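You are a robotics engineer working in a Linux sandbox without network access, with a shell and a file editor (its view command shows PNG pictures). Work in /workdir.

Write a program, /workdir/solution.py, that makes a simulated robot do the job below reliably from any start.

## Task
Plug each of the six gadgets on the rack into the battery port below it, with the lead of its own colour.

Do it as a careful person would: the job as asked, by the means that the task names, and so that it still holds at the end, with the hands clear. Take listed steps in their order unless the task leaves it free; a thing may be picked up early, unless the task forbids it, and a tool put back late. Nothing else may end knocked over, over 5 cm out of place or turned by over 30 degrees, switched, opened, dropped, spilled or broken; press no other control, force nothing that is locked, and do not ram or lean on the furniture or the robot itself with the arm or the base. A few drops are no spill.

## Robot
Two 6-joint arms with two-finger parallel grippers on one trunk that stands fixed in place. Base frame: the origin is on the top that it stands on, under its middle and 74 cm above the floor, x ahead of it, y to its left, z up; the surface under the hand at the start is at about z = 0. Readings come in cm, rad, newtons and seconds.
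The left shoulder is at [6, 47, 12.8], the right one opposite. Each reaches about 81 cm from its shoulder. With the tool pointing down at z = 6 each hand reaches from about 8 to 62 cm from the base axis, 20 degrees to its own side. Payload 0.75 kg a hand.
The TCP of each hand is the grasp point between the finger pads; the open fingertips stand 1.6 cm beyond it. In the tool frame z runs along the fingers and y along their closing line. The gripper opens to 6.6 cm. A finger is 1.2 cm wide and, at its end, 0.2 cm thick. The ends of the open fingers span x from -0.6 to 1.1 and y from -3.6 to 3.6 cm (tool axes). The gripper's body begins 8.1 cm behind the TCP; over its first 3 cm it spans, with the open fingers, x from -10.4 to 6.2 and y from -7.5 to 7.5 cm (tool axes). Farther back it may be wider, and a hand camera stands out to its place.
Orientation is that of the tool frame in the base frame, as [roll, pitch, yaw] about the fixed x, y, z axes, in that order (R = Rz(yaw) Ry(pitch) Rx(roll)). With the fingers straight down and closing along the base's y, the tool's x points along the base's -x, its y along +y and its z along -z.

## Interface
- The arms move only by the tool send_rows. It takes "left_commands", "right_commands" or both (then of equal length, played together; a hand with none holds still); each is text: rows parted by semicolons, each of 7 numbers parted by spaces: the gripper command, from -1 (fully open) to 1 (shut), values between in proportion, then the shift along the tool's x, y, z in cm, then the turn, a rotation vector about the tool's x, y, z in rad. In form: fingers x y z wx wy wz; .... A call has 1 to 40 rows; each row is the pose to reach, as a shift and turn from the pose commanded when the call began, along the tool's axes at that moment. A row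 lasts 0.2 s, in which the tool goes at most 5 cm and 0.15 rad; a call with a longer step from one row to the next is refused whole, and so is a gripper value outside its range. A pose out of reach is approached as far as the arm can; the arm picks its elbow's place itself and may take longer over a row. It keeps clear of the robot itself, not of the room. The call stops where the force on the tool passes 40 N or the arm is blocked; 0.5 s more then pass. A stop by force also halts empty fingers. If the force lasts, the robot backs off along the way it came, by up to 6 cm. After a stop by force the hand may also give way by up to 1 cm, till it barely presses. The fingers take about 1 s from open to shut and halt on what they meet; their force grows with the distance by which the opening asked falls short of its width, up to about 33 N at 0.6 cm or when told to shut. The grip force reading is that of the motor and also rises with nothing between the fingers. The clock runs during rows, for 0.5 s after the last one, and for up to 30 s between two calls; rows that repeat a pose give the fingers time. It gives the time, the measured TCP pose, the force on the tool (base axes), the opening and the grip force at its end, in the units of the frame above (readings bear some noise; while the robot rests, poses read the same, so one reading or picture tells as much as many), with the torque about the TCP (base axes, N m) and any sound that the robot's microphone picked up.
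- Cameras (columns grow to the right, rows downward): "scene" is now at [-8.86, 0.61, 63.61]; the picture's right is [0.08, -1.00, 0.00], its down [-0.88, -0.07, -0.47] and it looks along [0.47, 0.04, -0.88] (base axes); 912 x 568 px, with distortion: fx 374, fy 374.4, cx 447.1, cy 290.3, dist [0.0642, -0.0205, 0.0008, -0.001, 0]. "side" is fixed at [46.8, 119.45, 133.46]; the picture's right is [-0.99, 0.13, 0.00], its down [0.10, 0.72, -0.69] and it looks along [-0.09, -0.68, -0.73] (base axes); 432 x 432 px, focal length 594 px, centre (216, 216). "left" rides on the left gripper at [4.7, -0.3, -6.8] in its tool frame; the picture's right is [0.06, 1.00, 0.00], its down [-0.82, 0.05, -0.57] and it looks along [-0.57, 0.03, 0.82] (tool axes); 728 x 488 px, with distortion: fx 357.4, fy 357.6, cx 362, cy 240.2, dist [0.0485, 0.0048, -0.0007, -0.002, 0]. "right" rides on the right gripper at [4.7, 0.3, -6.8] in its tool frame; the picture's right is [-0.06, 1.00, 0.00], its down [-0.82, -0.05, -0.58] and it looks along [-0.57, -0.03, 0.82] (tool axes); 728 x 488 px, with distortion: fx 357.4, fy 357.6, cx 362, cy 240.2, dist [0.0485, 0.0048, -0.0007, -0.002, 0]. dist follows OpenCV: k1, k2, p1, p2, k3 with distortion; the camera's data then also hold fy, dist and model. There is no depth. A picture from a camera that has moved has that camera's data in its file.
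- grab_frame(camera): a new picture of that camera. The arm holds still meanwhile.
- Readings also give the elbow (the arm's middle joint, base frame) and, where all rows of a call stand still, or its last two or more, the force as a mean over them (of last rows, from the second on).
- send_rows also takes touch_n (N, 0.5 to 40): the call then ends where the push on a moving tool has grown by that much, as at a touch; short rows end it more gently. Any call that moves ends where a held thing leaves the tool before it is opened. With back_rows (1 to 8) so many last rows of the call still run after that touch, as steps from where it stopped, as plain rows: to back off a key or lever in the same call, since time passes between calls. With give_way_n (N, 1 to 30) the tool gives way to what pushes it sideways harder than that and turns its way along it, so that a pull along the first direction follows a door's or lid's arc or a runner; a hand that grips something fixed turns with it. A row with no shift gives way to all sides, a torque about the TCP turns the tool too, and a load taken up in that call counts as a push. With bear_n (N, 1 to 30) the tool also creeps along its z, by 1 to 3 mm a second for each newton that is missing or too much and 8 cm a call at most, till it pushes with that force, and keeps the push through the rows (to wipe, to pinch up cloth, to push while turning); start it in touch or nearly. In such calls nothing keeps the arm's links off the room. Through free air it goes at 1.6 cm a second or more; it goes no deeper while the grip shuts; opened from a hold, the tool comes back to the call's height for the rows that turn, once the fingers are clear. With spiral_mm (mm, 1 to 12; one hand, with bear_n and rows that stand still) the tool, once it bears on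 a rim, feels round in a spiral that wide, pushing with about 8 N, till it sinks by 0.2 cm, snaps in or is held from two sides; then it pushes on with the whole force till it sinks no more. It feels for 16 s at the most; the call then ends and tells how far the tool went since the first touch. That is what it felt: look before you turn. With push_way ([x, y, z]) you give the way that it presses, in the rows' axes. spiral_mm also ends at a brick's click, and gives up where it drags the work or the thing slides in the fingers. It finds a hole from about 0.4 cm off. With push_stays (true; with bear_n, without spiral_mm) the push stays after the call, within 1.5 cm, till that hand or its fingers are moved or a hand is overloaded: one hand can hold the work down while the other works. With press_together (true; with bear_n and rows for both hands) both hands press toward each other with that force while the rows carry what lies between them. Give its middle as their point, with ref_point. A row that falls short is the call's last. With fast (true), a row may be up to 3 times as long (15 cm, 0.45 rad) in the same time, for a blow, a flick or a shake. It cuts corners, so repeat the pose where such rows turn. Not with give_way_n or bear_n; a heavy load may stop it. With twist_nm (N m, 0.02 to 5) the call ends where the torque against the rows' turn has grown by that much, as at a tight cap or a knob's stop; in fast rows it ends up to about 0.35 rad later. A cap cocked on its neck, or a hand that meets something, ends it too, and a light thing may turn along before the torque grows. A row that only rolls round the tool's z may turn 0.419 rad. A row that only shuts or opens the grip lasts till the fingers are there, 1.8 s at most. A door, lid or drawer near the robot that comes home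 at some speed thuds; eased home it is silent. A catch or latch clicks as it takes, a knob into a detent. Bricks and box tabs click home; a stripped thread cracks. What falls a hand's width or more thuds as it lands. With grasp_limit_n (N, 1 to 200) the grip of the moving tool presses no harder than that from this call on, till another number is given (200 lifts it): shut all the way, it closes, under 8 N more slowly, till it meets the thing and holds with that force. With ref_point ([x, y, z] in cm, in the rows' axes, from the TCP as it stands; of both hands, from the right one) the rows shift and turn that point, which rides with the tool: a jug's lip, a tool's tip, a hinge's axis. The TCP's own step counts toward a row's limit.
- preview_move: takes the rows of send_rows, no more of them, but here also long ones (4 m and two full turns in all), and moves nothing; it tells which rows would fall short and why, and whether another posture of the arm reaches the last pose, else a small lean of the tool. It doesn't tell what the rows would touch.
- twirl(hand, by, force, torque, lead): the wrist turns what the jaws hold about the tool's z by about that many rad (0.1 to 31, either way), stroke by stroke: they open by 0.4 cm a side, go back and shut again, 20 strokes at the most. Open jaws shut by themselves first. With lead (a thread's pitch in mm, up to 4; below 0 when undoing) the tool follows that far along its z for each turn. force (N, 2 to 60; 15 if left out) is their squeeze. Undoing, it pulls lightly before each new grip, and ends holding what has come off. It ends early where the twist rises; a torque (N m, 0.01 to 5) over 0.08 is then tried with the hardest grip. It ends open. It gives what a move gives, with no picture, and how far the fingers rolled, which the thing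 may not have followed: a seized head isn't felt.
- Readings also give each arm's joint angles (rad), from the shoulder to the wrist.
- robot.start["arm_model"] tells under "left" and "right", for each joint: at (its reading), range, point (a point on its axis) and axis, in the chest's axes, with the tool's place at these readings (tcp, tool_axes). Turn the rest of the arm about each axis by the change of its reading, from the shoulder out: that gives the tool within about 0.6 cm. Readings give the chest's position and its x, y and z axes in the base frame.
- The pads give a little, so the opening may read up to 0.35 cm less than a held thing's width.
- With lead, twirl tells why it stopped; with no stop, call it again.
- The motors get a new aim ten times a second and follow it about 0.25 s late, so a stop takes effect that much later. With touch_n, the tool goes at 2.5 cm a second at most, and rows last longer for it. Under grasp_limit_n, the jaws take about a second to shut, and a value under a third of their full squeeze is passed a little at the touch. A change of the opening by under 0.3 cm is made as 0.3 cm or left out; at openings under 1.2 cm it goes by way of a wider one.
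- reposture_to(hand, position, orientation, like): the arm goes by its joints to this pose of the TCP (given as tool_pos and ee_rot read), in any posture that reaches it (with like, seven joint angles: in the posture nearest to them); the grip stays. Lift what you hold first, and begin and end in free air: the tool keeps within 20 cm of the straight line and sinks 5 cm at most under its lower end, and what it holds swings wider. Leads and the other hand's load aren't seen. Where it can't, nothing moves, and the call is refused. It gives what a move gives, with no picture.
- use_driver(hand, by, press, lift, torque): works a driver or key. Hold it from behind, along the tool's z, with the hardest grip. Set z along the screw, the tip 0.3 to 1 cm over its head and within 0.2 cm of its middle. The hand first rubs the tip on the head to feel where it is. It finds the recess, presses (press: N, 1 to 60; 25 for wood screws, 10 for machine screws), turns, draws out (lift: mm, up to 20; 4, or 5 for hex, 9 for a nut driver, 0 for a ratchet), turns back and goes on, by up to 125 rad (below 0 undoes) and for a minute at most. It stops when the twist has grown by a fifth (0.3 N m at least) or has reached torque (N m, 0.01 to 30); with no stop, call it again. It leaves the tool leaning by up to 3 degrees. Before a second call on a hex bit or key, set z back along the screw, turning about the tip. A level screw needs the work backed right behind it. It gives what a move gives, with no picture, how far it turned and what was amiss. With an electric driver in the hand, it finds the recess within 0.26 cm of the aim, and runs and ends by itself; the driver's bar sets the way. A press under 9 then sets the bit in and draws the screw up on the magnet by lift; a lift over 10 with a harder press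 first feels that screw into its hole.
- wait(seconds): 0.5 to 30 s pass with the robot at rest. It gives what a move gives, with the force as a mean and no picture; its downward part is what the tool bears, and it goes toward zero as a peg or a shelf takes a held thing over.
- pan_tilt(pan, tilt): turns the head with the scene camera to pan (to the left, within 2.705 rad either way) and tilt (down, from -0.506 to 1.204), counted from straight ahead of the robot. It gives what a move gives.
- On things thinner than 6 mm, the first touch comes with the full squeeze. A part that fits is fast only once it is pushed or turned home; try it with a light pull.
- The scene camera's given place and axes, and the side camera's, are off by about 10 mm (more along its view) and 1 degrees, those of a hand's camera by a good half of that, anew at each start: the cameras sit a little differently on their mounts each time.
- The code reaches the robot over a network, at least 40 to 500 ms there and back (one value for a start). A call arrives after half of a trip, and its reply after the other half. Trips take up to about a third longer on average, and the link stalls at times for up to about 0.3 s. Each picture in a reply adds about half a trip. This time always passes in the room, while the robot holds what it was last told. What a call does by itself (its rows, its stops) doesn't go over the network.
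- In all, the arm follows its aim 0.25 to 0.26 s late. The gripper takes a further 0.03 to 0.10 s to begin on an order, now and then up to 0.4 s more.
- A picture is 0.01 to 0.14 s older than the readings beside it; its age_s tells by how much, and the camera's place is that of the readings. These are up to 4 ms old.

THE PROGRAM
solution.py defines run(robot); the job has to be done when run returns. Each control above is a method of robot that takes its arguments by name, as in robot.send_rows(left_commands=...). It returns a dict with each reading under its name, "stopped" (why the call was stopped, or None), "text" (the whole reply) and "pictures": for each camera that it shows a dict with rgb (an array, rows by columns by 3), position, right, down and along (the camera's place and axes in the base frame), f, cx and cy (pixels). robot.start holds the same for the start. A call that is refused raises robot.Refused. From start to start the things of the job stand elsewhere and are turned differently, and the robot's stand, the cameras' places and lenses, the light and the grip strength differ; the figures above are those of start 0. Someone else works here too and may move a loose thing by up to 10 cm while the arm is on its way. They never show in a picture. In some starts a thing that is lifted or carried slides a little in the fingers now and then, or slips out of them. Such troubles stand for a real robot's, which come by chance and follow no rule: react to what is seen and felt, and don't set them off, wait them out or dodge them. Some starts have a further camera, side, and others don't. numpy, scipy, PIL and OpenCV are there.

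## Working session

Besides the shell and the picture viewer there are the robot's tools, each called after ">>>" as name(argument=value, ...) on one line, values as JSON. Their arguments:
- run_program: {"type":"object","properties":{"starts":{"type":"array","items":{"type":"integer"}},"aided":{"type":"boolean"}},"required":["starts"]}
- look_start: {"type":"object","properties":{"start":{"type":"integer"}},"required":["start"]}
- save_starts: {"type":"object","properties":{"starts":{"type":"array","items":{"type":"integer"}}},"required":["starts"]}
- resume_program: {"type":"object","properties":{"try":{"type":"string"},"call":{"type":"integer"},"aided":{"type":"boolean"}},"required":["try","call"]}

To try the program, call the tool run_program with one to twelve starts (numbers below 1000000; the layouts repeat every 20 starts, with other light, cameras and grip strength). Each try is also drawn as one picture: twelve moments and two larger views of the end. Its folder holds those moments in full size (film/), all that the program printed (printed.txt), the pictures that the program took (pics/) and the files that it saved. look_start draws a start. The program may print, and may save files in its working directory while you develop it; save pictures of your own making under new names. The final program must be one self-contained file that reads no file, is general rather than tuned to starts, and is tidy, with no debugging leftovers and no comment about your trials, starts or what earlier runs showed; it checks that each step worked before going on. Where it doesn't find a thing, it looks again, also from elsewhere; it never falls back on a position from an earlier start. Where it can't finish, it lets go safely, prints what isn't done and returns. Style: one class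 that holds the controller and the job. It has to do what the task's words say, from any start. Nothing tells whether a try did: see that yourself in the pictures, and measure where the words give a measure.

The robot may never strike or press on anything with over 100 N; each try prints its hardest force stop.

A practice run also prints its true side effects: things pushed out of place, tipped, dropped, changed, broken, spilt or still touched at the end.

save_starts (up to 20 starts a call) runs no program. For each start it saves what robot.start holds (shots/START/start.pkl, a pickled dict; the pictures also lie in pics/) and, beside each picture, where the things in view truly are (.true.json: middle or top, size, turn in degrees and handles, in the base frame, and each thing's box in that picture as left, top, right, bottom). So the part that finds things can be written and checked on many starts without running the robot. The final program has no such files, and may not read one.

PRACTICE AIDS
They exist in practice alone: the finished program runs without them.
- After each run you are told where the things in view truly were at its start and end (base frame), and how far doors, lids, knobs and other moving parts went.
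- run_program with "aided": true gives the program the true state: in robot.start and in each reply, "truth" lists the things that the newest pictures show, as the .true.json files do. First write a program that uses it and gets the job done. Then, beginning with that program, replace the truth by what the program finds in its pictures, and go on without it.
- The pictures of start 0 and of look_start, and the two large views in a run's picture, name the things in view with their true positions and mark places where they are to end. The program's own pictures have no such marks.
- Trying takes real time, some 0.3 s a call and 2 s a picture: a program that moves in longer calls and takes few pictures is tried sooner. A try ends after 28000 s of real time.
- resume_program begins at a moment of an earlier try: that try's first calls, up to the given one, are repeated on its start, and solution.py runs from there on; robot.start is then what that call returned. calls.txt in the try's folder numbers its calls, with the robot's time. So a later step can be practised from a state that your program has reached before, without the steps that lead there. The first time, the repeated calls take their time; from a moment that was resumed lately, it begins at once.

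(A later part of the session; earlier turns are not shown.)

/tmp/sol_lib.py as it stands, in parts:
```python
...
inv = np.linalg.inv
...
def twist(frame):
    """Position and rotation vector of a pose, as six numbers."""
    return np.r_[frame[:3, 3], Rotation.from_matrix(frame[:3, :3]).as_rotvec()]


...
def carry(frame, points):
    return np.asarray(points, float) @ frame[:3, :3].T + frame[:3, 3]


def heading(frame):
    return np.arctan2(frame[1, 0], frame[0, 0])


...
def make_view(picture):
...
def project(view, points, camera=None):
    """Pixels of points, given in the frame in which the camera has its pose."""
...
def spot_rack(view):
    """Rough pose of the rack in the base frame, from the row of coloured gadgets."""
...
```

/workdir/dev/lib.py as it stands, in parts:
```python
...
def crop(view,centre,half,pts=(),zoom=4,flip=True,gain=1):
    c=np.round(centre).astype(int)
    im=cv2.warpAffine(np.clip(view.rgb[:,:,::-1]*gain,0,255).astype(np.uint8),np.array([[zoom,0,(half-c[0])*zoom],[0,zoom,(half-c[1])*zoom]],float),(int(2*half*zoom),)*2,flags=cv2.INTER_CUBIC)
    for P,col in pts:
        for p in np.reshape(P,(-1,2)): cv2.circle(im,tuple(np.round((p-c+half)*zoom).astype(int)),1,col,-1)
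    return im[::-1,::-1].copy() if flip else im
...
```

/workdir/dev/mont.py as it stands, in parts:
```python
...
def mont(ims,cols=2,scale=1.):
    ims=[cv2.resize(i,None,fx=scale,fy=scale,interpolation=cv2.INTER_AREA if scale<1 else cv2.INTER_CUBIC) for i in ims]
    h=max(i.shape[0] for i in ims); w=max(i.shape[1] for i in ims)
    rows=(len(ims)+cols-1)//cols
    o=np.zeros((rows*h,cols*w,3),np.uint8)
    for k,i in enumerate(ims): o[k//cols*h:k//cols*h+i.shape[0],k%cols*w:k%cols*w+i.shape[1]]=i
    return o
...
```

```bash
cd /workdir && cat dev/t3.py dev/hooks.py dev/build.py dev/rl.py dev/calls.py dev/lib.py dev/ed.py; cat solution.py
```

```text
def run(robot):
    j = Logged(robot); rng = np.random.default_rng(int(robot.start['left_tool_pos'][0] * 100))
    try:
        for a in j.arms: j.park(a)
        j.note(robot.pan_tilt(pan=0, tilt=1.0))
        sv = j.overview(); j.rack = sv.rack
        c = {3110: 'blue', 2829: 'orange', 2731: 'yellow'}
        c = next((v for k, v in c.items() if abs(k / 100 - robot.start['left_tool_pos'][0]) < .15), 'white' if j.rack[1, 3] < 3 else 'blue')
        a = j.arms[c in ('white', 'yellow')]; j.survey(a)
        F = spot_plugs(sv, c, (8, 35 * a.side, 1.2), (20, 10), 2)
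        f = max(F, key=lambda f: f.pose[0, 3]).pose
        j.move(a, hand_pose((-6, 25 * a.side, 18)))
        for kind, port in (('wide', BATTERY_PORTS[c]), (GADGET_PLUGS[c], GADGET_PORTS[c])):
            j.pick(a, c, kind, f); print(c, kind, 'held', twist(a.held.pose), a.width, j.tr(c, kind))
            n = 1.4 + TIP_LENGTHS[kind]
            if kind == 'wide': j.bring(a, port - (4.5, 0, 0))
            else: j.move(a, moved(j.tool(a), (0, 0, 5)), j.holding(a, port - (9, 0, -1)), j.holding(a, port - (4.5, 0, 0)), speed=8)
            print(j.check_held(a), 'held', twist(a.held.pose))
            tip = lambda: carry(j.tool(a) @ a.held.pose, (n, 0, 0)) - port
            at = lambda d, off=0: j.holding(a, port + off + (d - n, 0, 0))
            for k in range(11):
                off = np.r_[0, rng.uniform(-.3, .3, 2)] * (k < 10); E = []
                for d in (1.0, 0.6, 0.35):
                    j.move(a, at(-d, off), speed=3); E.append((tip() - off + (d, 0, 0))[1:])
                t0 = tip(); j.press(a, at(.2, off), 2); t1 = tip(); h = j.reply.get('heard', '')
                j.press(a, at(.2, off), 4, 1.); t2 = tip(); h += j.reply.get('heard', '')
                print(off[1:], 'err', np.ravel(E), '|', t0, t1, t2, a.force, h)
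                if h or t2[0] > .5 or k == 10: break
                j.press(a, at(-1.6, off), 0)
            for F in (8, 12, 16, 20, 24, 28):
                j.press(a, at(n - 1.4, tip() * (0, .5, .5)), F)
                print(F, tip(), np.degrees(twist(j.tool(a) @ a.held.pose)[3:]).round(1), a.force, j.reply.get('heard', ''))
                if j.reply.get('heard'): break
            j.press(a, j.tool(a), 0); print('relaxed', tip(), a.force); print(j.check_held(a), 'held', twist(a.held.pose), j.tr(c, kind), tip())
            j.set_fingers(a, 3.); j.move(a, moved(j.tool(a), (-.5, 0, 4)), moved(j.tool(a), (-4, 0, 7)), speed=6); j.look(a); print(j.tr(c, kind))
            f = pose(port * (0, 1, 0) + (-12, -4, .6))
    finally:
        j.save()
import pickle, time
np.set_printoptions(precision=2, suppress=True, linewidth=200)
LOG = []
_fit_plug = fit_plug
def fit_plug(views, colour, size, start, spread, *a, **k):
    r = _fit_plug(views, colour, size, start, spread, *a, **k)
    LOG.append(dict(t='fit', views=[(v.idx, v.pose, v.wood) for v in views], colour=colour, size=size, start=start, spread=spread, pose=r[0], share=r[1]))
    return r
class Logged(LeadPlugger):
    n = 0
    truth = {}
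    def grab(self, camera):
        r = self.robot.grab_frame(camera=camera); v = make_view(r['pictures'][camera]); self.n += 1; v.idx = self.n
        self.truth = {t['name']: t for t in r.get('truth', [])}
        LOG.append(dict(t='pic', idx=self.n, cam=camera, pic={k: x for k, x in r['pictures'][camera].items() if k != 'rgb'}, truth=self.truth, time=self.reply['time_s'],
                        tools={a.name: self.tool(a) for a in self.arms}, q={a.name: a.q for a in self.arms}, width={a.name: a.width for a in self.arms}))
        return v
    def send(self, arm, aims, **o):
        q0, a0 = arm.q, arm.aim
        try: return super().send(arm, aims, **o)
        finally:
            LOG.append(dict(t='send', arm=arm.name, q0=q0, q=arm.q, aim0=a0, aims=aims[-4:], known=arm.aim_known, tool=self.tool(arm), o=o, held=arm.held and arm.held.pose,
                            reply={k: x for k, x in self.reply.items() if k not in ('pictures', 'truth')}))
    def move(self, arm, *goals, **o):
        r = super().move(arm, *goals, **o)
        LOG[-1]['goal'] = goals[-1]; LOG[-1]['qgoal'] = self.joints(arm, goals[-1], arm.q)
        return r
    def survey(self, arm):
        super().survey(arm)
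        e = self.calibrate(arm)
        print('survey', arm.name, [len(s[1]) for s in arm.sightings], 'rms', (e.std() * 1.5).round(2), arm.errors[:3], np.degrees(arm.errors[4:9]), arm.errors[9:12], 't', self.reply['time_s'])
        LOG.append(dict(t='cal', arm=arm.name, rack=arm.rack, offsets=arm.offsets, mount=arm.mount, chain=arm.chain, wood=arm.wood, scene=self.rack, tips=arm.fingertips, given_mount=arm.given_mount,
                        sightings=[(v.idx, v.q, p, u) for v, p, u in arm.sightings]))
    def tr(self, colour, kind):
        t = self.truth.get(f'{colour} {kind} plug')
        return t and (t['centre'], t.get('yaw'), t.get('tilt'), round(t['foot_top_z'][1] - t['foot_top_z'][0], 1))
    def save(self):
        pickle.dump(LOG, open('log.pkl', 'wb'))
import sys,os
def source(*extra):
    d='/workdir/src/'
    s=open(d+'a_geo.py').read().replace('#CONSTANTS\n',open(d+'consts.py').read())
    for f in ('b_see.py','b_rack.py','c_job.py'):
        if os.path.exists(d+f): s+=open(d+f).read()
    for f in extra: s+='\n\n'+open(f).read()
    return s
if __name__=='__main__':
    open('/workdir/solution.py','w').write(source(*sys.argv[1:])); compile(source(*sys.argv[1:]),'solution.py','exec')
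from lib import *
import os
class Run:
    def __init__(s,d):
        s.d=d=d if '/' in d else glob.glob(f'/workdir/runs/{d}')[0]; s.name=os.path.basename(d).replace('start','')
        s.L=pickle.load(open(d+'/log.pkl','rb')); s.P={l['idx']:l for l in s.L if l['t']=='pic'}
        s.files=sorted([f for f in glob.glob(d+'/pics/*.png')+glob.glob(d+'/pics/*.jpg') if not os.path.basename(f).startswith('000')],key=lambda f:int(os.path.basename(f).split('_')[0]))
        s.cal={l['arm']:l for l in s.L if l['t']=='cal'}; s.fits=[l for l in s.L if l['t']=='fit']
    def view(s,idx,T=None,wood=None):
        f=f'{s.d}/v{idx:03d}.jpg'
        if not os.path.exists(f): f=s.files[idx-1]; assert s.P[idx]['cam'] in f
        v=make_view(dict(s.P[idx]['pic'],rgb=cv2.imread(f)[:,:,::-1])); v.idx=idx; c=s.P[idx]['cam']
        if c in s.cal: v.pose=s.P[idx]['tools'][c]@s.cal[c]['mount']; v.wood=s.cal[c]['wood']
        if T is not None: v.pose=T; v.wood=wood
        return v
def fitcrop(v,colour,size,T,text,half=75,zoom=2):
    o=plug_outline(size,carry(inv(T),v.pose[:3,3])); off,pl=plug_edges(v,colour,T,o,.12)
    return label(crop(v,project(v,T[:3,3]),half,[(project(v,carry(T,o[0]+o[1]*off[:,None]))[pl>.2],(255,0,255)),(project(v,carry(T,o[0])),(255,255,0))],zoom),text)
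from rl import *
R=Run(sys.argv[1]); t0,t1=float(sys.argv[2]),float(sys.argv[3])
for l in R.L:
    if l['t']=='pic' and t0<=l['time']<=t1: print('   pic',l['idx'],l['cam'])
    if l['t']=='send' and t0<=l['reply']['time_s']<=t1:
        r=l['reply'];h=l['arm']
        print(r['time_s'],h[0],l['tool'][:3,3],'err',gap(l['goal'],l['tool'])[:3] if 'goal' in l else '-','F',r[h+'_contact_force'],'w',r[h+'_width'],l['q'] if len(sys.argv)>4 else '',r.get('heard',''),(r['stopped'] or '')[:90])
import sys,pickle,time,json,glob; sys.path.insert(0,'/workdir/dev')
from build import source
from mont import mont
open('/tmp/sol_lib.py','w').write(source())
exec(compile(source(),'/tmp/sol_lib.py','exec'))
np.set_printoptions(precision=2,suppress=True,linewidth=200)
def crop(view,centre,half,pts=(),zoom=4,flip=True,gain=1):
    c=np.round(centre).astype(int)
    im=cv2.warpAffine(np.clip(view.rgb[:,:,::-1]*gain,0,255).astype(np.uint8),np.array([[zoom,0,(half-c[0])*zoom],[0,zoom,(half-c[1])*zoom]],float),(int(2*half*zoom),)*2,flags=cv2.INTER_CUBIC)
    for P,col in pts:
        for p in np.reshape(P,(-1,2)): cv2.circle(im,tuple(np.round((p-c+half)*zoom).astype(int)),1,col,-1)
    return im[::-1,::-1].copy() if flip else im
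def label(im,t,sc=.5):
    cv2.putText(im,t,(3,15),0,sc,(0,255,255),1); return im
def sub(f,a,b):
    f='/workdir/src/'+f if '/' not in f else f
    s=open(f).read(); assert s.count(a)==1,(f,a[:60],s.count(a)); open(f,'w').write(s.replace(a,b))
def between(f,a,b,new):
    f='/workdir/src/'+f if '/' not in f else f
    s=open(f).read(); assert s.count(a)==1,(a,s.count(a)); i=s.index(a); k=s.index(b,i+1) if b else len(s); open(f,'w').write(s[:i]+new+s[k:])
def run(robot):
    r = robot.start
    print(r['time_s'], r['right_tool_pos'], r['right_contact_force'], r['right_wrist_torque'])
    for c in ('scene', 'left', 'right'): robot.grab_frame(camera=c)
```

>>> resume_program(try="007_start2", call=29)

```text
start 2: the program ran to its end; ended at 40 s after 3 calls; force stops 0; side effects: charge yellow radio is still touched; picture: runs/008_start2/film.png
truly, at the start (base frame, cm): orange lead middle [33.8, 17.7, 0.9]; orange wide plug middle [47.4, 19.7, 1.2], turned -86.0 degrees; orange round plug middle [40.1, 16.4, 1.2], turned -86.0 degrees; red lead middle [31.2, -46.0, 0.9]; red wide plug middle [45.0, -45.8, 1.2], turned -94.0 degrees; red narrow plug middle [37.1, -48.1, 1.2], turned -94.0 degrees; blue lead middle [33.0, 29.9, 0.9]; blue wide plug middle [46.6, 31.8, 1.2], turned -86.0 degrees; blue narrow plug middle [39.1, 28.5, 1.2], turned -86.0 degrees; white lead middle [30.8, -52.0, 0.9]; white wide plug middle [44.6, -51.9, 1.2], turned -94.0 degrees; white narrow plug middle [36.7, -54.2, 1.2], turned -94.0 degrees; green lead middle [33.4, 23.8, 0.9]; green wide plug middle [47.0, 25.8, 1.2], turned -86.0 degrees; green narrow plug middle [39.5, 22.5, 1.2], turned -86.0 degrees; yellow lead middle [31.7, -39.9, 0.9]
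truly, at the end (base frame, cm): orange lead middle [33.8, 17.7, 0.9]; orange wide plug middle [47.4, 19.7, 1.2], turned -86.0 degrees; orange round plug middle [40.1, 16.4, 1.2], turned -86.0 degrees; red lead middle [31.2, -46.0, 0.9]; red wide plug middle [45.0, -45.8, 1.2], turned -94.0 degrees; red narrow plug middle [37.1, -48.1, 1.2], turned -94.0 degrees; blue lead middle [33.0, 29.9, 0.9]; blue wide plug middle [46.6, 31.8, 1.2], turned -86.0 degrees; blue narrow plug middle [39.1, 28.5, 1.2], turned -86.0 degrees; white lead middle [30.8, -52.0, 0.9]; white wide plug middle [44.6, -51.9, 1.2], turned -94.0 degrees; white narrow plug middle [36.7, -54.2, 1.2], turned -94.0 degrees; green lead middle [33.4, 23.8, 0.9]; green wide plug middle [47.0, 25.8, 1.2], turned -86.0 degrees; green narrow plug middle [39.5, 22.5, 1.2], turned -86.0 degrees; yellow lead middle [31.7, -39.9, 0.9]
39.6 [45.41, -39.73, 3.16] [-3.8, -2.5, 15.0] [1.11, 0.18, 0.36]
```

```bash
cd /workdir; cat dev/fake.py dev/mont.py; sed -n 24,36p runs/007_start2/calls.txt | cut -c1-200
```

```text
"""dry run without pictures to catch slips"""
import sys,pickle,time; sys.path.insert(0,'/workdir')
import solution as S, numpy as np
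st=pickle.load(open('shots/0/start.pkl','rb')); L=pickle.load(open('runs/004_start0/log.pkl','rb'))
class R:
    start=st
    def __init__(s): s.s=dict(st)
    def send_rows(s,**k):
        for a in J.arms:
            if a.name+'_commands' in k:
                rows=np.array([[float(x) for x in r.split()] for r in k[a.name+'_commands'].split(';')]); q=a.q
                for r in rows: T=a.aim@S.pose(r[1:4],r[4:]); q=S.inverse(a.chain,T,q)
                print(len(rows),T[:3,3],q)
                s.s[a.name+'_tool_pos']=T[:3,3]; s.s[a.name+'_ee_rot']=S.Rotation.from_matrix(T[:3,:3]).as_euler('xyz'); s.s[a.name+'_joint angles']=np.insert(q,2,0)
        return s.s
    def reposture_to(s,**k): return s.s
    def grab_frame(s,camera): return dict(pictures={camera:L[0 if camera=='scene' else 3]['pic']})
J=S.LeadPlugger(R()); t=time.time()
for a in J.arms: J.park(a)
v=J.overview(); J.rack=v.rack; print(S.twist(v.rack),v.wood,time.time()-t)
for c in S.HUES: print(c,[(S.twist(f.pose)[[0,1,5]],round(float(f.score),2)) for f in S.spot_plugs(v,c,(0,0,1.2),(25,55))],time.time()-t)
a=J.arms[0]
try: J.survey(a)
except RuntimeError as e: print(e)
a.rack=J.rack; a.offsets*=0
P=S.pose((12,40,1.2)); J.move(a,J.grasp_pose(P)); a.held=S.SimpleNamespace(pose=S.inv(J.tool(a))@P); t=time.time(); J.bring(a,(-4.5,-1,2.9)); print(time.time()-t)
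import sys,cv2,numpy as np
def mont(ims,cols=2,scale=1.):
    ims=[cv2.resize(i,None,fx=scale,fy=scale,interpolation=cv2.INTER_AREA if scale<1 else cv2.INTER_CUBIC) for i in ims]
    h=max(i.shape[0] for i in ims); w=max(i.shape[1] for i in ims)
    rows=(len(ims)+cols-1)//cols
    o=np.zeros((rows*h,cols*w,3),np.uint8)
    for k,i in enumerate(ims): o[k//cols*h:k//cols*h+i.shape[0],k%cols*w:k%cols*w+i.shape[1]]=i
    return o
if __name__=='__main__':
    out,cols,scale=sys.argv[1],int(sys.argv[2]),float(sys.argv[3])
    ims=[]
    for f in sys.argv[4:]:
        i=cv2.imread(f); cv2.putText(i,f.split('/')[-1][:-4],(5,22),0,0.7,(0,255,255),2); ims.append(i)
    cv2.imwrite(out,mont(ims,cols,scale))
24 34.5 s send_rows
25 34.6 s grab_frame
26 36.6 s send_rows
27 36.7 s grab_frame
28 38.3 s send_rows
29 39.6 s send_rows
30 41.1 s send_rows
31 42.5 s send_rows
32 42.7 s grab_frame
33 48.5 s send_rows
34 51.9 s send_rows
35 59.6 s send_rows
36 59.8 s grab_frame
```

View /workdir/start0/pics/000_scene.png

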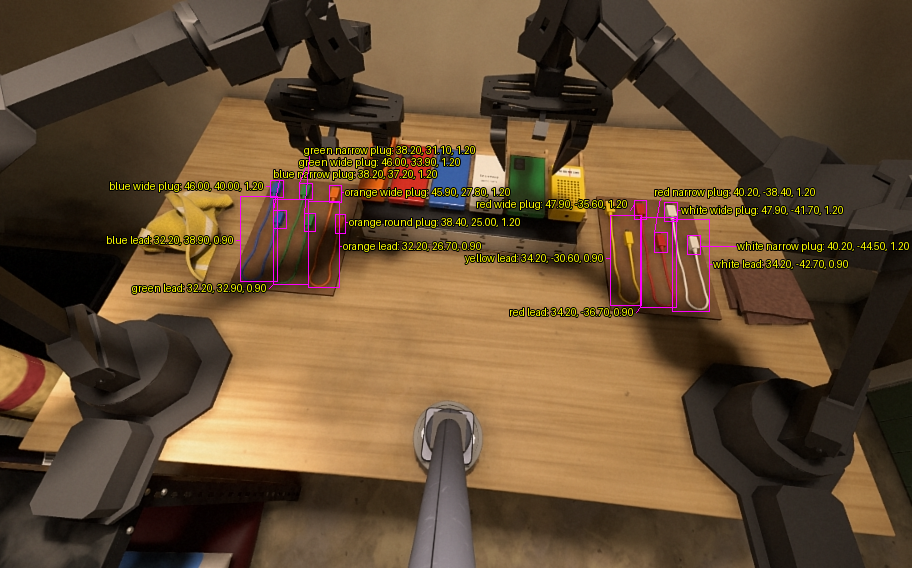

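```bash
cd /workdir && ls runs/007_start0/film runs/007_start0/pics | head -60; python3 - <<'E'
import sys; sys.path.insert(0,'dev')
from lib import *
for s in range(20):
    st=pickle.load(open(f'shots/{s}/start.pkl','rb'))
    v=make_view(st['pictures']['scene']); R=spot_rack(v)
    f=glob.glob(f'shots/{s}/pics/*scene*.true.json')+glob.glob(f'shots/{s}/*scene*.true.json')
    T=json.load(open(f[0])); T=T if isinstance(T,list) else T.get('things',T)
    d={t['name']:t for t in T}
    print(s,twist(R)[[0,1,5]],{n[:-10]:(carry(inv(R),d[n]['centre'])[:2].round(0).tolist(),round(d[n]['yaw']+90-np.degrees(heading(R)))) for n in ('orange wide plug','blue wide plug','red wide plug','white wide plug') if n in d}, 'side' in st['pictures'])
E
```

```text
runs/007_start0/film:
00_0s.png
01_15s.png
02_39s.png
03_62s.png
04_80s.png
05_99s.png
06_124s.png
07_148s.png
08_176s.png
09_210s.png
10_265s.png
11_305s.png

runs/007_start0/pics:
000_left.json
000_left.png
000_right.json
000_right.png
000_scene.json
000_scene.png
000_side.json
000_side.png
007_scene.json
007_scene.png
009_left.json
009_left.png
012_left.json
012_left.png
014_left.json
014_left.png
016_left.json
016_left.png
019_left.json
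019_left.png
021_left.json
021_left.png
023_left.json
023_left.png
026_left.json
026_left.png
030_left.json
030_left.png
032_left.json
032_left.png
038_left.json
038_left.png
045_left.json
045_left.png
130_left.json
130_left.png
134_left.json
134_left.png
136_left.json
136_left.png
138_left.json
138_left.png
144_left.json
144_left.png
146_left.json
0 [35.1   0.6  -0.04] {'orange': ([10.0, 28.0], 3), 'blue': ([9.0, 40.0], 3), 'red': ([14.0, -36.0], 3), 'white': ([15.0, -42.0], 3)} True
1 [30.3  3.   0. ] {'orange': ([8.0, 30.0], -9), 'blue': ([10.0, 42.0], -9), 'red': ([9.0, -33.0], 3), 'white': ([9.0, -39.0], 3)} True
2 [ 36.6  -12.     0.06] {'orange': ([13.0, 31.0], 1), 'blue': ([13.0, 43.0], 1), 'red': ([6.0, -34.0], -7), 'white': ([6.0, -40.0], -7)} True
3 [30.9   1.5   0.01] {'orange': ([10.0, 31.0], 2), 'blue': ([9.0, 43.0], 2), 'red': ([10.0, -34.0], -5), 'white': ([10.0, -40.0], -5)} True
4 [33.  -2.4  0. ] {'orange': ([10.0, 32.0], 1), 'blue': ([10.0, 44.0], 1), 'red': ([8.0, -33.0], 2), 'white': ([8.0, -39.0], 2)} True
5 [32.1  -3.3  -0.01] {'orange': ([13.0, 33.0], 3), 'blue': ([13.0, 45.0], 3), 'red': ([15.0, -33.0], -1), 'white': ([15.0, -39.0], -1)} True
6 [26.4   7.5   0.03] {'orange': ([14.0, 31.0], -8), 'blue': ([16.0, 44.0], -8), 'red': ([14.0, -34.0], -4), 'white': ([14.0, -40.0], -4)} True
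7 [35.7  -1.8  -0.06] {'orange': ([7.0, 30.0], 1), 'blue': ([7.0, 42.0], 1), 'red': ([15.0, -33.0], 4), 'white': ([15.0, -39.0], 4)} True
8 [33.   -1.8   0.04] {'orange': ([16.0, 31.0], -1), 'blue': ([16.0, 43.0], -1), 'red': ([13.0, -33.0], 2), 'white': ([13.0, -39.0], 2)} True
9 [35.4  -2.4   0.07] {'orange': ([14.0, 30.0], -3), 'blue': ([15.0, 42.0], -3), 'red': ([7.0, -34.0], -4), 'white': ([7.0, -40.0], -4)} True
10 [32.4  -1.8   0.06] {'orange': ([15.0, 30.0], -1), 'blue': ([15.0, 42.0], -1), 'red': ([15.0, -36.0], -5), 'white': ([14.0, -42.0], -5)} True
11 [24.   -6.3  -0.06] {'orange': ([14.0, 31.0], -2), 'blue': ([14.0, 43.0], -2), 'red': ([21.0, -32.0], 4), 'white': ([22.0, -38.0], 4)} True
12 [36.9 -3.6  0. ] {'orange': ([11.0, 32.0], -5), 'blue': ([12.0, 44.0], -5), 'red': ([9.0, -32.0], -5), 'white': ([8.0, -38.0], -5)} True
13 [36.   -7.5   0.03] {'orange': ([13.0, 33.0], 10), 'blue': ([11.0, 44.0], 10), 'red': ([11.0, -34.0], 0), 'white': ([11.0, -40.0], 0)} True
14 [31.5  -1.8   0.06] {'orange': ([18.0, 29.0], -3), 'blue': ([19.0, 42.0], -3), 'red': ([16.0, -35.0], -7), 'white': ([15.0, -41.0], -7)} True
15 [ 29.1  -10.2   -0.09] {'orange': ([9.0, 31.0], 4), 'blue': ([8.0, 43.0], 4), 'red': ([14.0, -35.0], 3), 'white': ([14.0, -41.0], 3)} True
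16 [35.7 -1.5  0. ] {'orange': ([14.0, 32.0], 7), 'blue': ([12.0, 44.0], 7), 'red': ([12.0, -34.0], 1), 'white': ([13.0, -40.0], 1)} True
17 [35.7  -7.2   0.06] {'orange': ([13.0, 29.0], -8), 'blue': ([15.0, 41.0], -8), 'red': ([10.0, -33.0], -2), 'white': ([10.0, -39.0], -2)} True
18 [34.5  -3.3   0.01] {'orange': ([14.0, 31.0], -5), 'blue': ([15.0, 43.0], -5), 'red': ([11.0, -31.0], 3), 'white': ([11.0, -37.0], 3)} True
19 [31.5  -6.6   0.06] {'orange': ([19.0, 30.0], -2), 'blue': ([19.0, 43.0], -2), 'red': ([16.0, -35.0], -4), 'white': ([15.0, -41.0], -4)} True
```

```bash
cd /workdir && ls runs/007_start0/; python3 dev/mont.py /tmp/m.png 2 0.8 runs/007_start{0,1,2,3}/film/11_*.png; python3 -c "
import cv2;print(cv2.imread('/tmp/m.png').shape, cv2.imread('runs/007_start0/film.png').shape)"
```

```text
calls.txt
film
film.png
log.pkl
pics
printed.txt
solution.py
(640, 1024, 3) (1000, 1280, 3)
```

View /workdir/runs/007_start0/film.png

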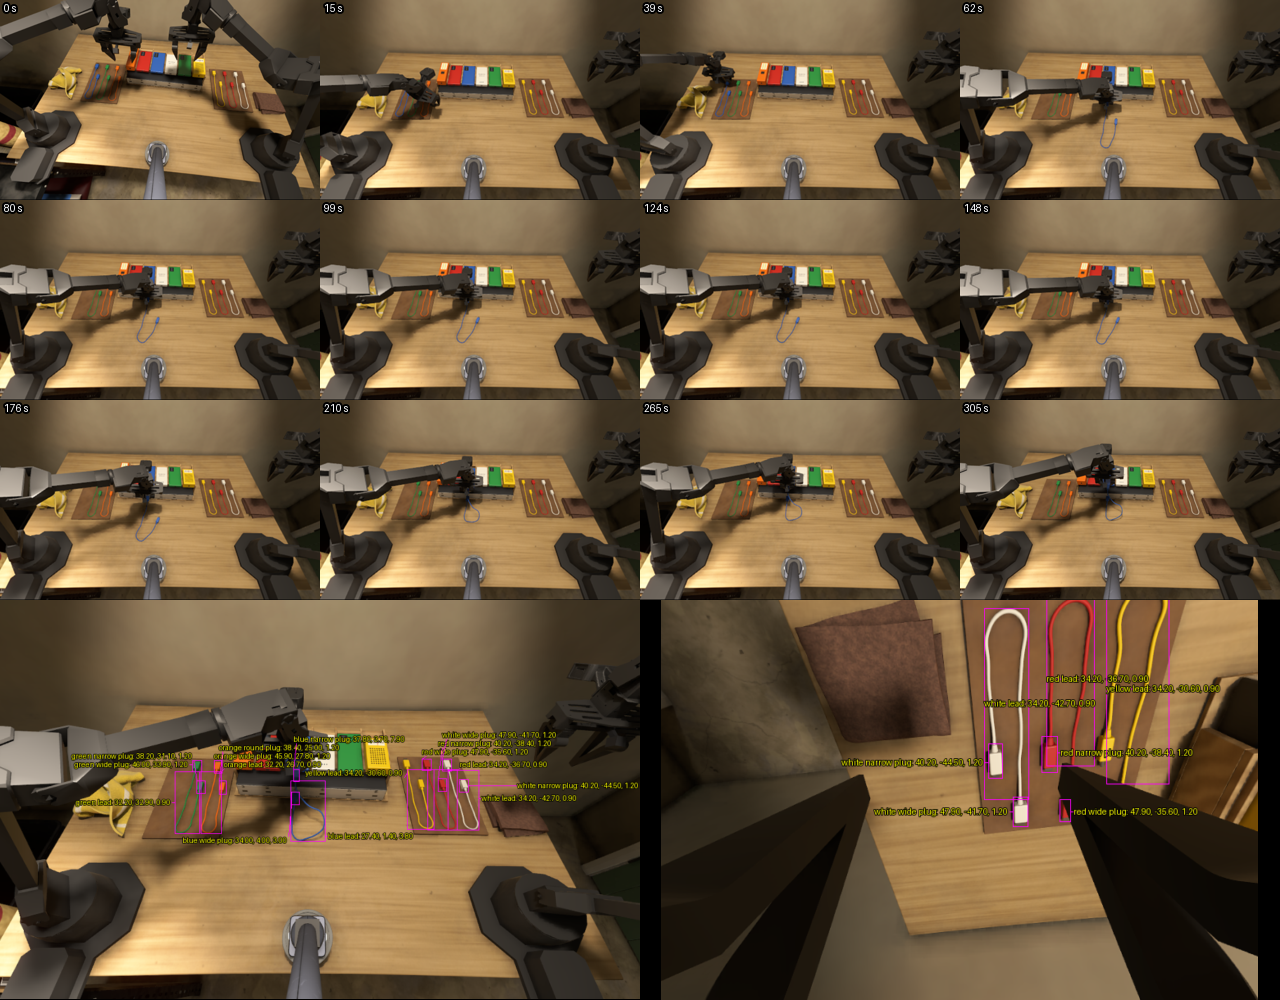

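```bash
cd /workdir && for s in 0 1 3; do echo "== $s"; sed -E 's/err \[[^]]*\] //; s/ +/ /g' runs/007_start$s/printed.txt | grep -v held | cut -c1-120 | tail -n +9; done; python3 dev/calls.py 007_start2 150 400 | tail -6
```

```text
== 0
[0.19 0.28] | [-0.34 0.24 0.27] [0.07 0.18 0.16] [0.1 0.13 0.12] [-3.9 -1.5 -2.9] 
[0.1 0.24] | [-0.4 0.13 0.19] [0.12 0.13 0.13] [0.14 0.12 0.13] [-6.1 4.2 -4.9] 
[0.14 0.25] | [-0.4 0.25 0.19] [0.02 0.25 0.19] [0.02 0.22 0.21] [-7.7 3.6 -0.1] 
[-0. 0.] | [-0.37 -0.08 0.08] [ 0.04 0.13 -0.09] [ 0.23 0.05 -0.03] [-3.2 -2.5 -1.6] 
8 [ 0.46 0.02 -0.04] [ 0.2 0.2 -0. ] [-15.8 9. 2.1] 
12 [ 0.49 0.01 -0.04] [ 0.4 0.3 -0.3] [-19.8 8.4 2.5] 
16 [ 0.82 -0. -0.03] [ 0.3 -0.1 -0.4] [-21.3 6.5 0.3] snap
relaxed [ 0.91 0.06 -0.02] [-2.5 3.2 -0.5]
([34.0, 4.0, 3.0], -93.0, 90, 1.2)
[ 0.04 -0.03] | [-0.29 0.13 -0.05] [ 0.18 0.25 -0.08] [ 0.21 0.13 -0.05] [-3.3 -4.9 1.9] 
[-0.14 0.03] | [-0.23 -0.09 0.02] [ 0.18 -0.04 -0.04] [ 0.19 -0.04 -0. ] [-2.8 -4.7 1.6] 
[ 0.12 -0.29] | [-0.36 0.07 -0.19] [ 0.17 0.06 -0.17] [ 0.23 0.01 -0.16] [-4.8 1.5 -1.2] 
[ 0.1 -0.07] | [-0.25 0.17 -0.03] [ 0.21 0.2 -0.09] [0.23 0.15 0.03] [-7.7 5.9 -2.9] 
[ 0.07 -0.19] | [-0.35 0.1 -0.14] [ 0.14 0.02 -0.11] [ 0.25 0.06 -0.12] [-5.5 3.4 -2.4] 
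[0.15 0.12] | [-0.21 0.21 0.2 ] [0.21 0.13 0.14] [0.24 0.14 0.11] [-1.7 -4.8 -0.1] 
[-0.09 -0. ] | [-0.28 -0.1 0.02] [ 0.1 -0.05 -0.07] [ 0.25 -0.11 0.03] [-4.3 1.5 -2. ] 
[-0.28 -0.29] | [-0.37 -0.22 -0.08] [ 0.19 -0.2 -0.09] [ 0.19 -0.19 -0.09] [-6.1 4.1 1. ] 
[0.22 0.04] | [-0.6 0.05 -0.06] [ 0.03 0.05 -0.03] [0.19 0.07 0.04] [-3.7 -2.2 -2.2] 
[ 0.02 -0.03] | [-0.35 0.01 -0.01] [ 0.08 0.03 -0.06] [ 0.23 -0.03 -0.05] [-5.5 2.3 -2.6] 
[-0. -0.] | [-0.33 0.06 -0.05] [ 0.17 -0.07 -0.05] [ 0.19 0.02 -0.07] [-5.7 3. -3. ] 
8 [ 0.4 -0.11 -0.08] [ 0.1 -0. -0.3] [-13.5 2.5 1.1] 
12 [ 0.59 -0.11 -0.08] [ 0. -0.1 -0.1] [-19.3 9. -1.1] 
16 [ 0.85 -0.08 -0.07] [-0.1 -0.2 -0.1] [-18.4 0.2 -3. ] snap
relaxed [ 0.83 -0.07 -0.05] [-1.4 0.9 -2.4]
([37.8, 3.7, 7.9], -92.0, 89, 1.3)
== 1
[-0.12 0.3 ] | [-0.45 -0.01 0.18] [0.15 0.05 0.2 ] [0.22 0.04 0.21] [-6.4 2.8 -5.5] 
[-0.25 0.17] | [-0.3 -0.16 0.18] [ 0.14 -0.07 0.14] [ 0.25 -0.02 0.18] [-4.2 0.6 -3.9] 
[-0.02 0.29] | [-0.32 0.09 0.26] [0.08 0.12 0.18] [0.1 0.1 0.19] [-6.5 3.5 -5.5] 
[-0. 0.] | [-0.25 -0.07 0.04] [ 0.16 -0. 0.01] [0.28 0.04 0.01] [-4.5 1.1 -0.7] 
8 [ 0.69 -0.01 0. ] [ 0.1 0. -0.7] [-14. 4.7 2.4] 
12 [ 0.89 -0.01 -0. ] [-0. -0.1 -0.1] [-16.3 2.6 1.6] snap
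relaxed [ 0.9 0.03 -0.02] [-3.8 3.1 5.5]
([29.9, 21.2, 3.1], -90.0, 88, 1.3)
[-0.06 0.24] | [-0.32 0.09 0.19] [0.26 0.24 0.19] [0.28 0.17 0.2 ] [-5.3 2.8 -2.3] 
[0.1 0.19] | [-0.25 0.16 0.27] [0.28 0.3 0.14] [0.27 0.26 0.14] [-3.8 -0.2 -1.8] 
[-0.07 0.11] | [-0.25 -0.01 0.15] [0.29 0.09 0.06] [0.33 0.01 0.05] [-3.4 -0.7 -0.1] 
[ 0.3 -0.1] | [-0.38 0.35 -0.1 ] [ 0.26 0.59 -0.12] [ 0.27 0.56 -0.08] [-5.7 3.3 -1.9] 
[ 0.27 -0.23] | [-0.36 0.22 -0.24] [ 0.27 0.55 -0.27] [ 0.28 0.52 -0.31] [-6.4 3.6 -2.4] 
[0.13 0.17] | [-0.32 0.23 0.19] [0.24 0.32 0.09] [0.24 0.3 0.08] [-1.1 -2.8 1.1] 
[-0.05 -0.24] | [-0.2 -0.07 -0.15] [ 0.29 0.23 -0.3 ] [ 0.39 0.11 -0.23] [-2.1 0.2 -2. ] 
[ 0.27 -0.04] | [-0.36 0.21 -0.02] [ 0.22 0.45 -0.04] [0.29 0.37 0.01] [-1.6 -2.2 -0.7] 
[-0.14 0.17] | [-0.27 -0.13 0.28] [0.26 0.13 0.18] [0.3 0.01 0.21] [-4.6 1.6 -1.5] 
[0.09 0.2 ] | [-0.36 0.06 0.24] [0.27 0.4 0.13] [0.27 0.4 0.14] [-5.9 3.4 -2. ] 
[0. 0.] | [-0.24 -0.14 0.01] [ 0.3 0.2 -0.04] [ 0.31 0.2 -0.05] [-4.7 1.8 -3.4] 
8 [ 0.63 0.04 -0.18] [ 0.1 0.3 -0.7] [-14.5 3.4 -1.5] 
12 [ 0.75 -0.04 -0.2 ] [-0.1 0.3 -0.4] [-18.5 4.8 -0.7] 
16 [ 0.84 -0.06 -0.22] [ 0.1 0.2 -0.1] [-23.7 5.4 -1.2] 
20 [ 1.22 0.03 -0.15] [-0.2 -0.3 -0.2] [-23. 1.1 -3.6] snap
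relaxed [ 1.23 0.08 -0.14] [-2.3 0.4 -4.2]
([33.8, 21.3, 8.9], -90.0, 91, 1.3)
== 3
[-0.07 -0.27] | [-0.34 0.09 -0.26] [-0.06 -0.05 -0.28] [ 0.06 -0.07 -0.22] [-6.5 -3.7 -4.5] 
[-0.24 0.28] | [-0.34 -0.2 0.31] [-0.09 -0.29 0.25] [-0.09 -0.29 0.25] [-7.4 -2.3 -1.2] 
[-0. -0.11] | [-0.45 0.01 -0.17] [ 0.06 -0.08 -0.07] [ 0.13 -0.02 -0.1 ] [-4.6 -1.4 -1.1] 
[0. 0.] | [-0.36 -0. -0.12] [ 0.05 -0.07 -0.08] [ 0.08 -0.07 -0.06] [-4.5 -2.7 -4.8] 
8 [ 0.35 -0.06 -0.08] [-0.1 0.3 0.6] [-15.6 -6.1 3.3] 
12 [ 0.79 -0.05 -0.06] [-0.1 -0. 0.3] [-16.8 -3.9 1.7] snap
relaxed [ 0.79 -0.03 -0.07] [-1.2 -0.4 0.9]
None
[-0.29 -0.18] | [-0.4 -0.22 -0.22] [ 0.12 -0.48 -0.26] [ 0.1 -0.53 -0.16] [-7.8 -3.8 -3.1] 
[-0.05 -0.2 ] | [-0.35 -0.13 -0.23] [ 0.2 -0.13 -0.18] [ 0.28 -0.09 -0.17] [-4.1 1.5 -1.8] 
[ 0.13 -0.09] | [-0.3 0.29 -0.02] [ 0.13 0.03 -0.09] [0.25 0.11 0.09] [-5.6 -2.1 -1.7] 
[0.03 0.11] | [-0.38 -0.05 0.03] [ 0.25 -0.07 0.1 ] [ 0.27 -0.1 0.19] [-3.3 0.2 -0.5] 
[0.09 0.24] | [-0.3 0.09 0.22] [ 0.27 -0.04 0.14] [ 0.28 -0.05 0.17] [-3.8 -0.3 -2.5] 
[-0.11 0.08] | [-0.36 -0.17 0.01] [ 0.18 -0.16 0.06] [ 0.2 -0.12 0.07] [-2.1 2. -0.4] 
[0.09 0.27] | [-0.39 0.1 0.26] [ 0.19 -0.13 0.22] [ 0.23 -0.12 0.22] [-5.5 -3.5 -1.6] 
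[-0.12 -0.23] | [-0.36 -0.15 -0.29] [ 0.15 -0.19 -0.26] [ 0.21 -0.14 -0.12] [-6.9 -3.8 -2.4] 
[-0.1 -0.26] | [-0.31 -0.12 -0.24] [ 0.19 -0.14 -0.26] [ 0.24 0. -0.25] [-2.5 2. -0.5] 
[-0.11 0.11] | [-0.36 -0.11 0.05] [ 0.18 -0.23 0.07] [ 0.25 -0.11 0.23] [-2.9 3. 1.1] 
[0. 0.] | [-0.31 0.03 -0.02] [ 0.26 -0.2 -0.04] [ 0.33 -0.15 0.15] [-4.5 -1.1 0. ] 
8 [ 0.5 -0.08 -0.13] [-0.3 0.5 0.3] [-15.5 -6.4 -1.7] 
12 [ 0.57 -0.09 -0.14] [-0.3 0.5 0.3] [-19.3 -6.1 0.5] 
16 [ 0.88 -0.1 -0.12] [0. 0.1 0.3] [-19.6 -3.6 -0.5] 
20 [ 1.06 -0.13 -0.13] [ 0.1 -0. -0.2] [-27.9 -5. -1.7] snap
relaxed [ 1.06 -0.08 -0.13] [-1.2 0.9 1. ]
None
171.1 r [-12.89 -21.37   8.7 ] err [0.11 0.13 0.1 ] F [0.6, 0.3, 3.0] w 6.57   
   pic 16 right
173.6 r [-13.12 -22.18   4.25] err [0.09 0.06 0.14] F [0.9, 0.7, 2.3] w 3.19   
   pic 17 right
175.5 r [-13.09 -22.19   2.44] err [0.04 0.06 0.01] F [-1.9, 1.1, 6.0] w 3.19   
177.1 r [-13.07 -22.17   2.44] err - F [-1.5, -1.7, 7.8] w 3.23   stopped in row 3 (right hand): the force on the tool passed its limit at 43 N (the reading
```

```bash
cd /workdir && python3 - <<'E'
import sys; sys.path.insert(0,'dev')
from lib import *
ims=[]
for s in (11,6):
    st=pickle.load(open(f'shots/{s}/start.pkl','rb'))
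    v=make_view(st['pictures']['side'])
    P=[(x,0,z) for x in (-10,-5,0,5,10) for z in range(0,50,5)]
    ims.append(crop(v,project(v,(5,0,20)),110,[(project(v,P),(0,255,255))],3,False))
cv2.imwrite('/tmp/m.png',mont(ims,2))
E
```

```text
(no output)
```

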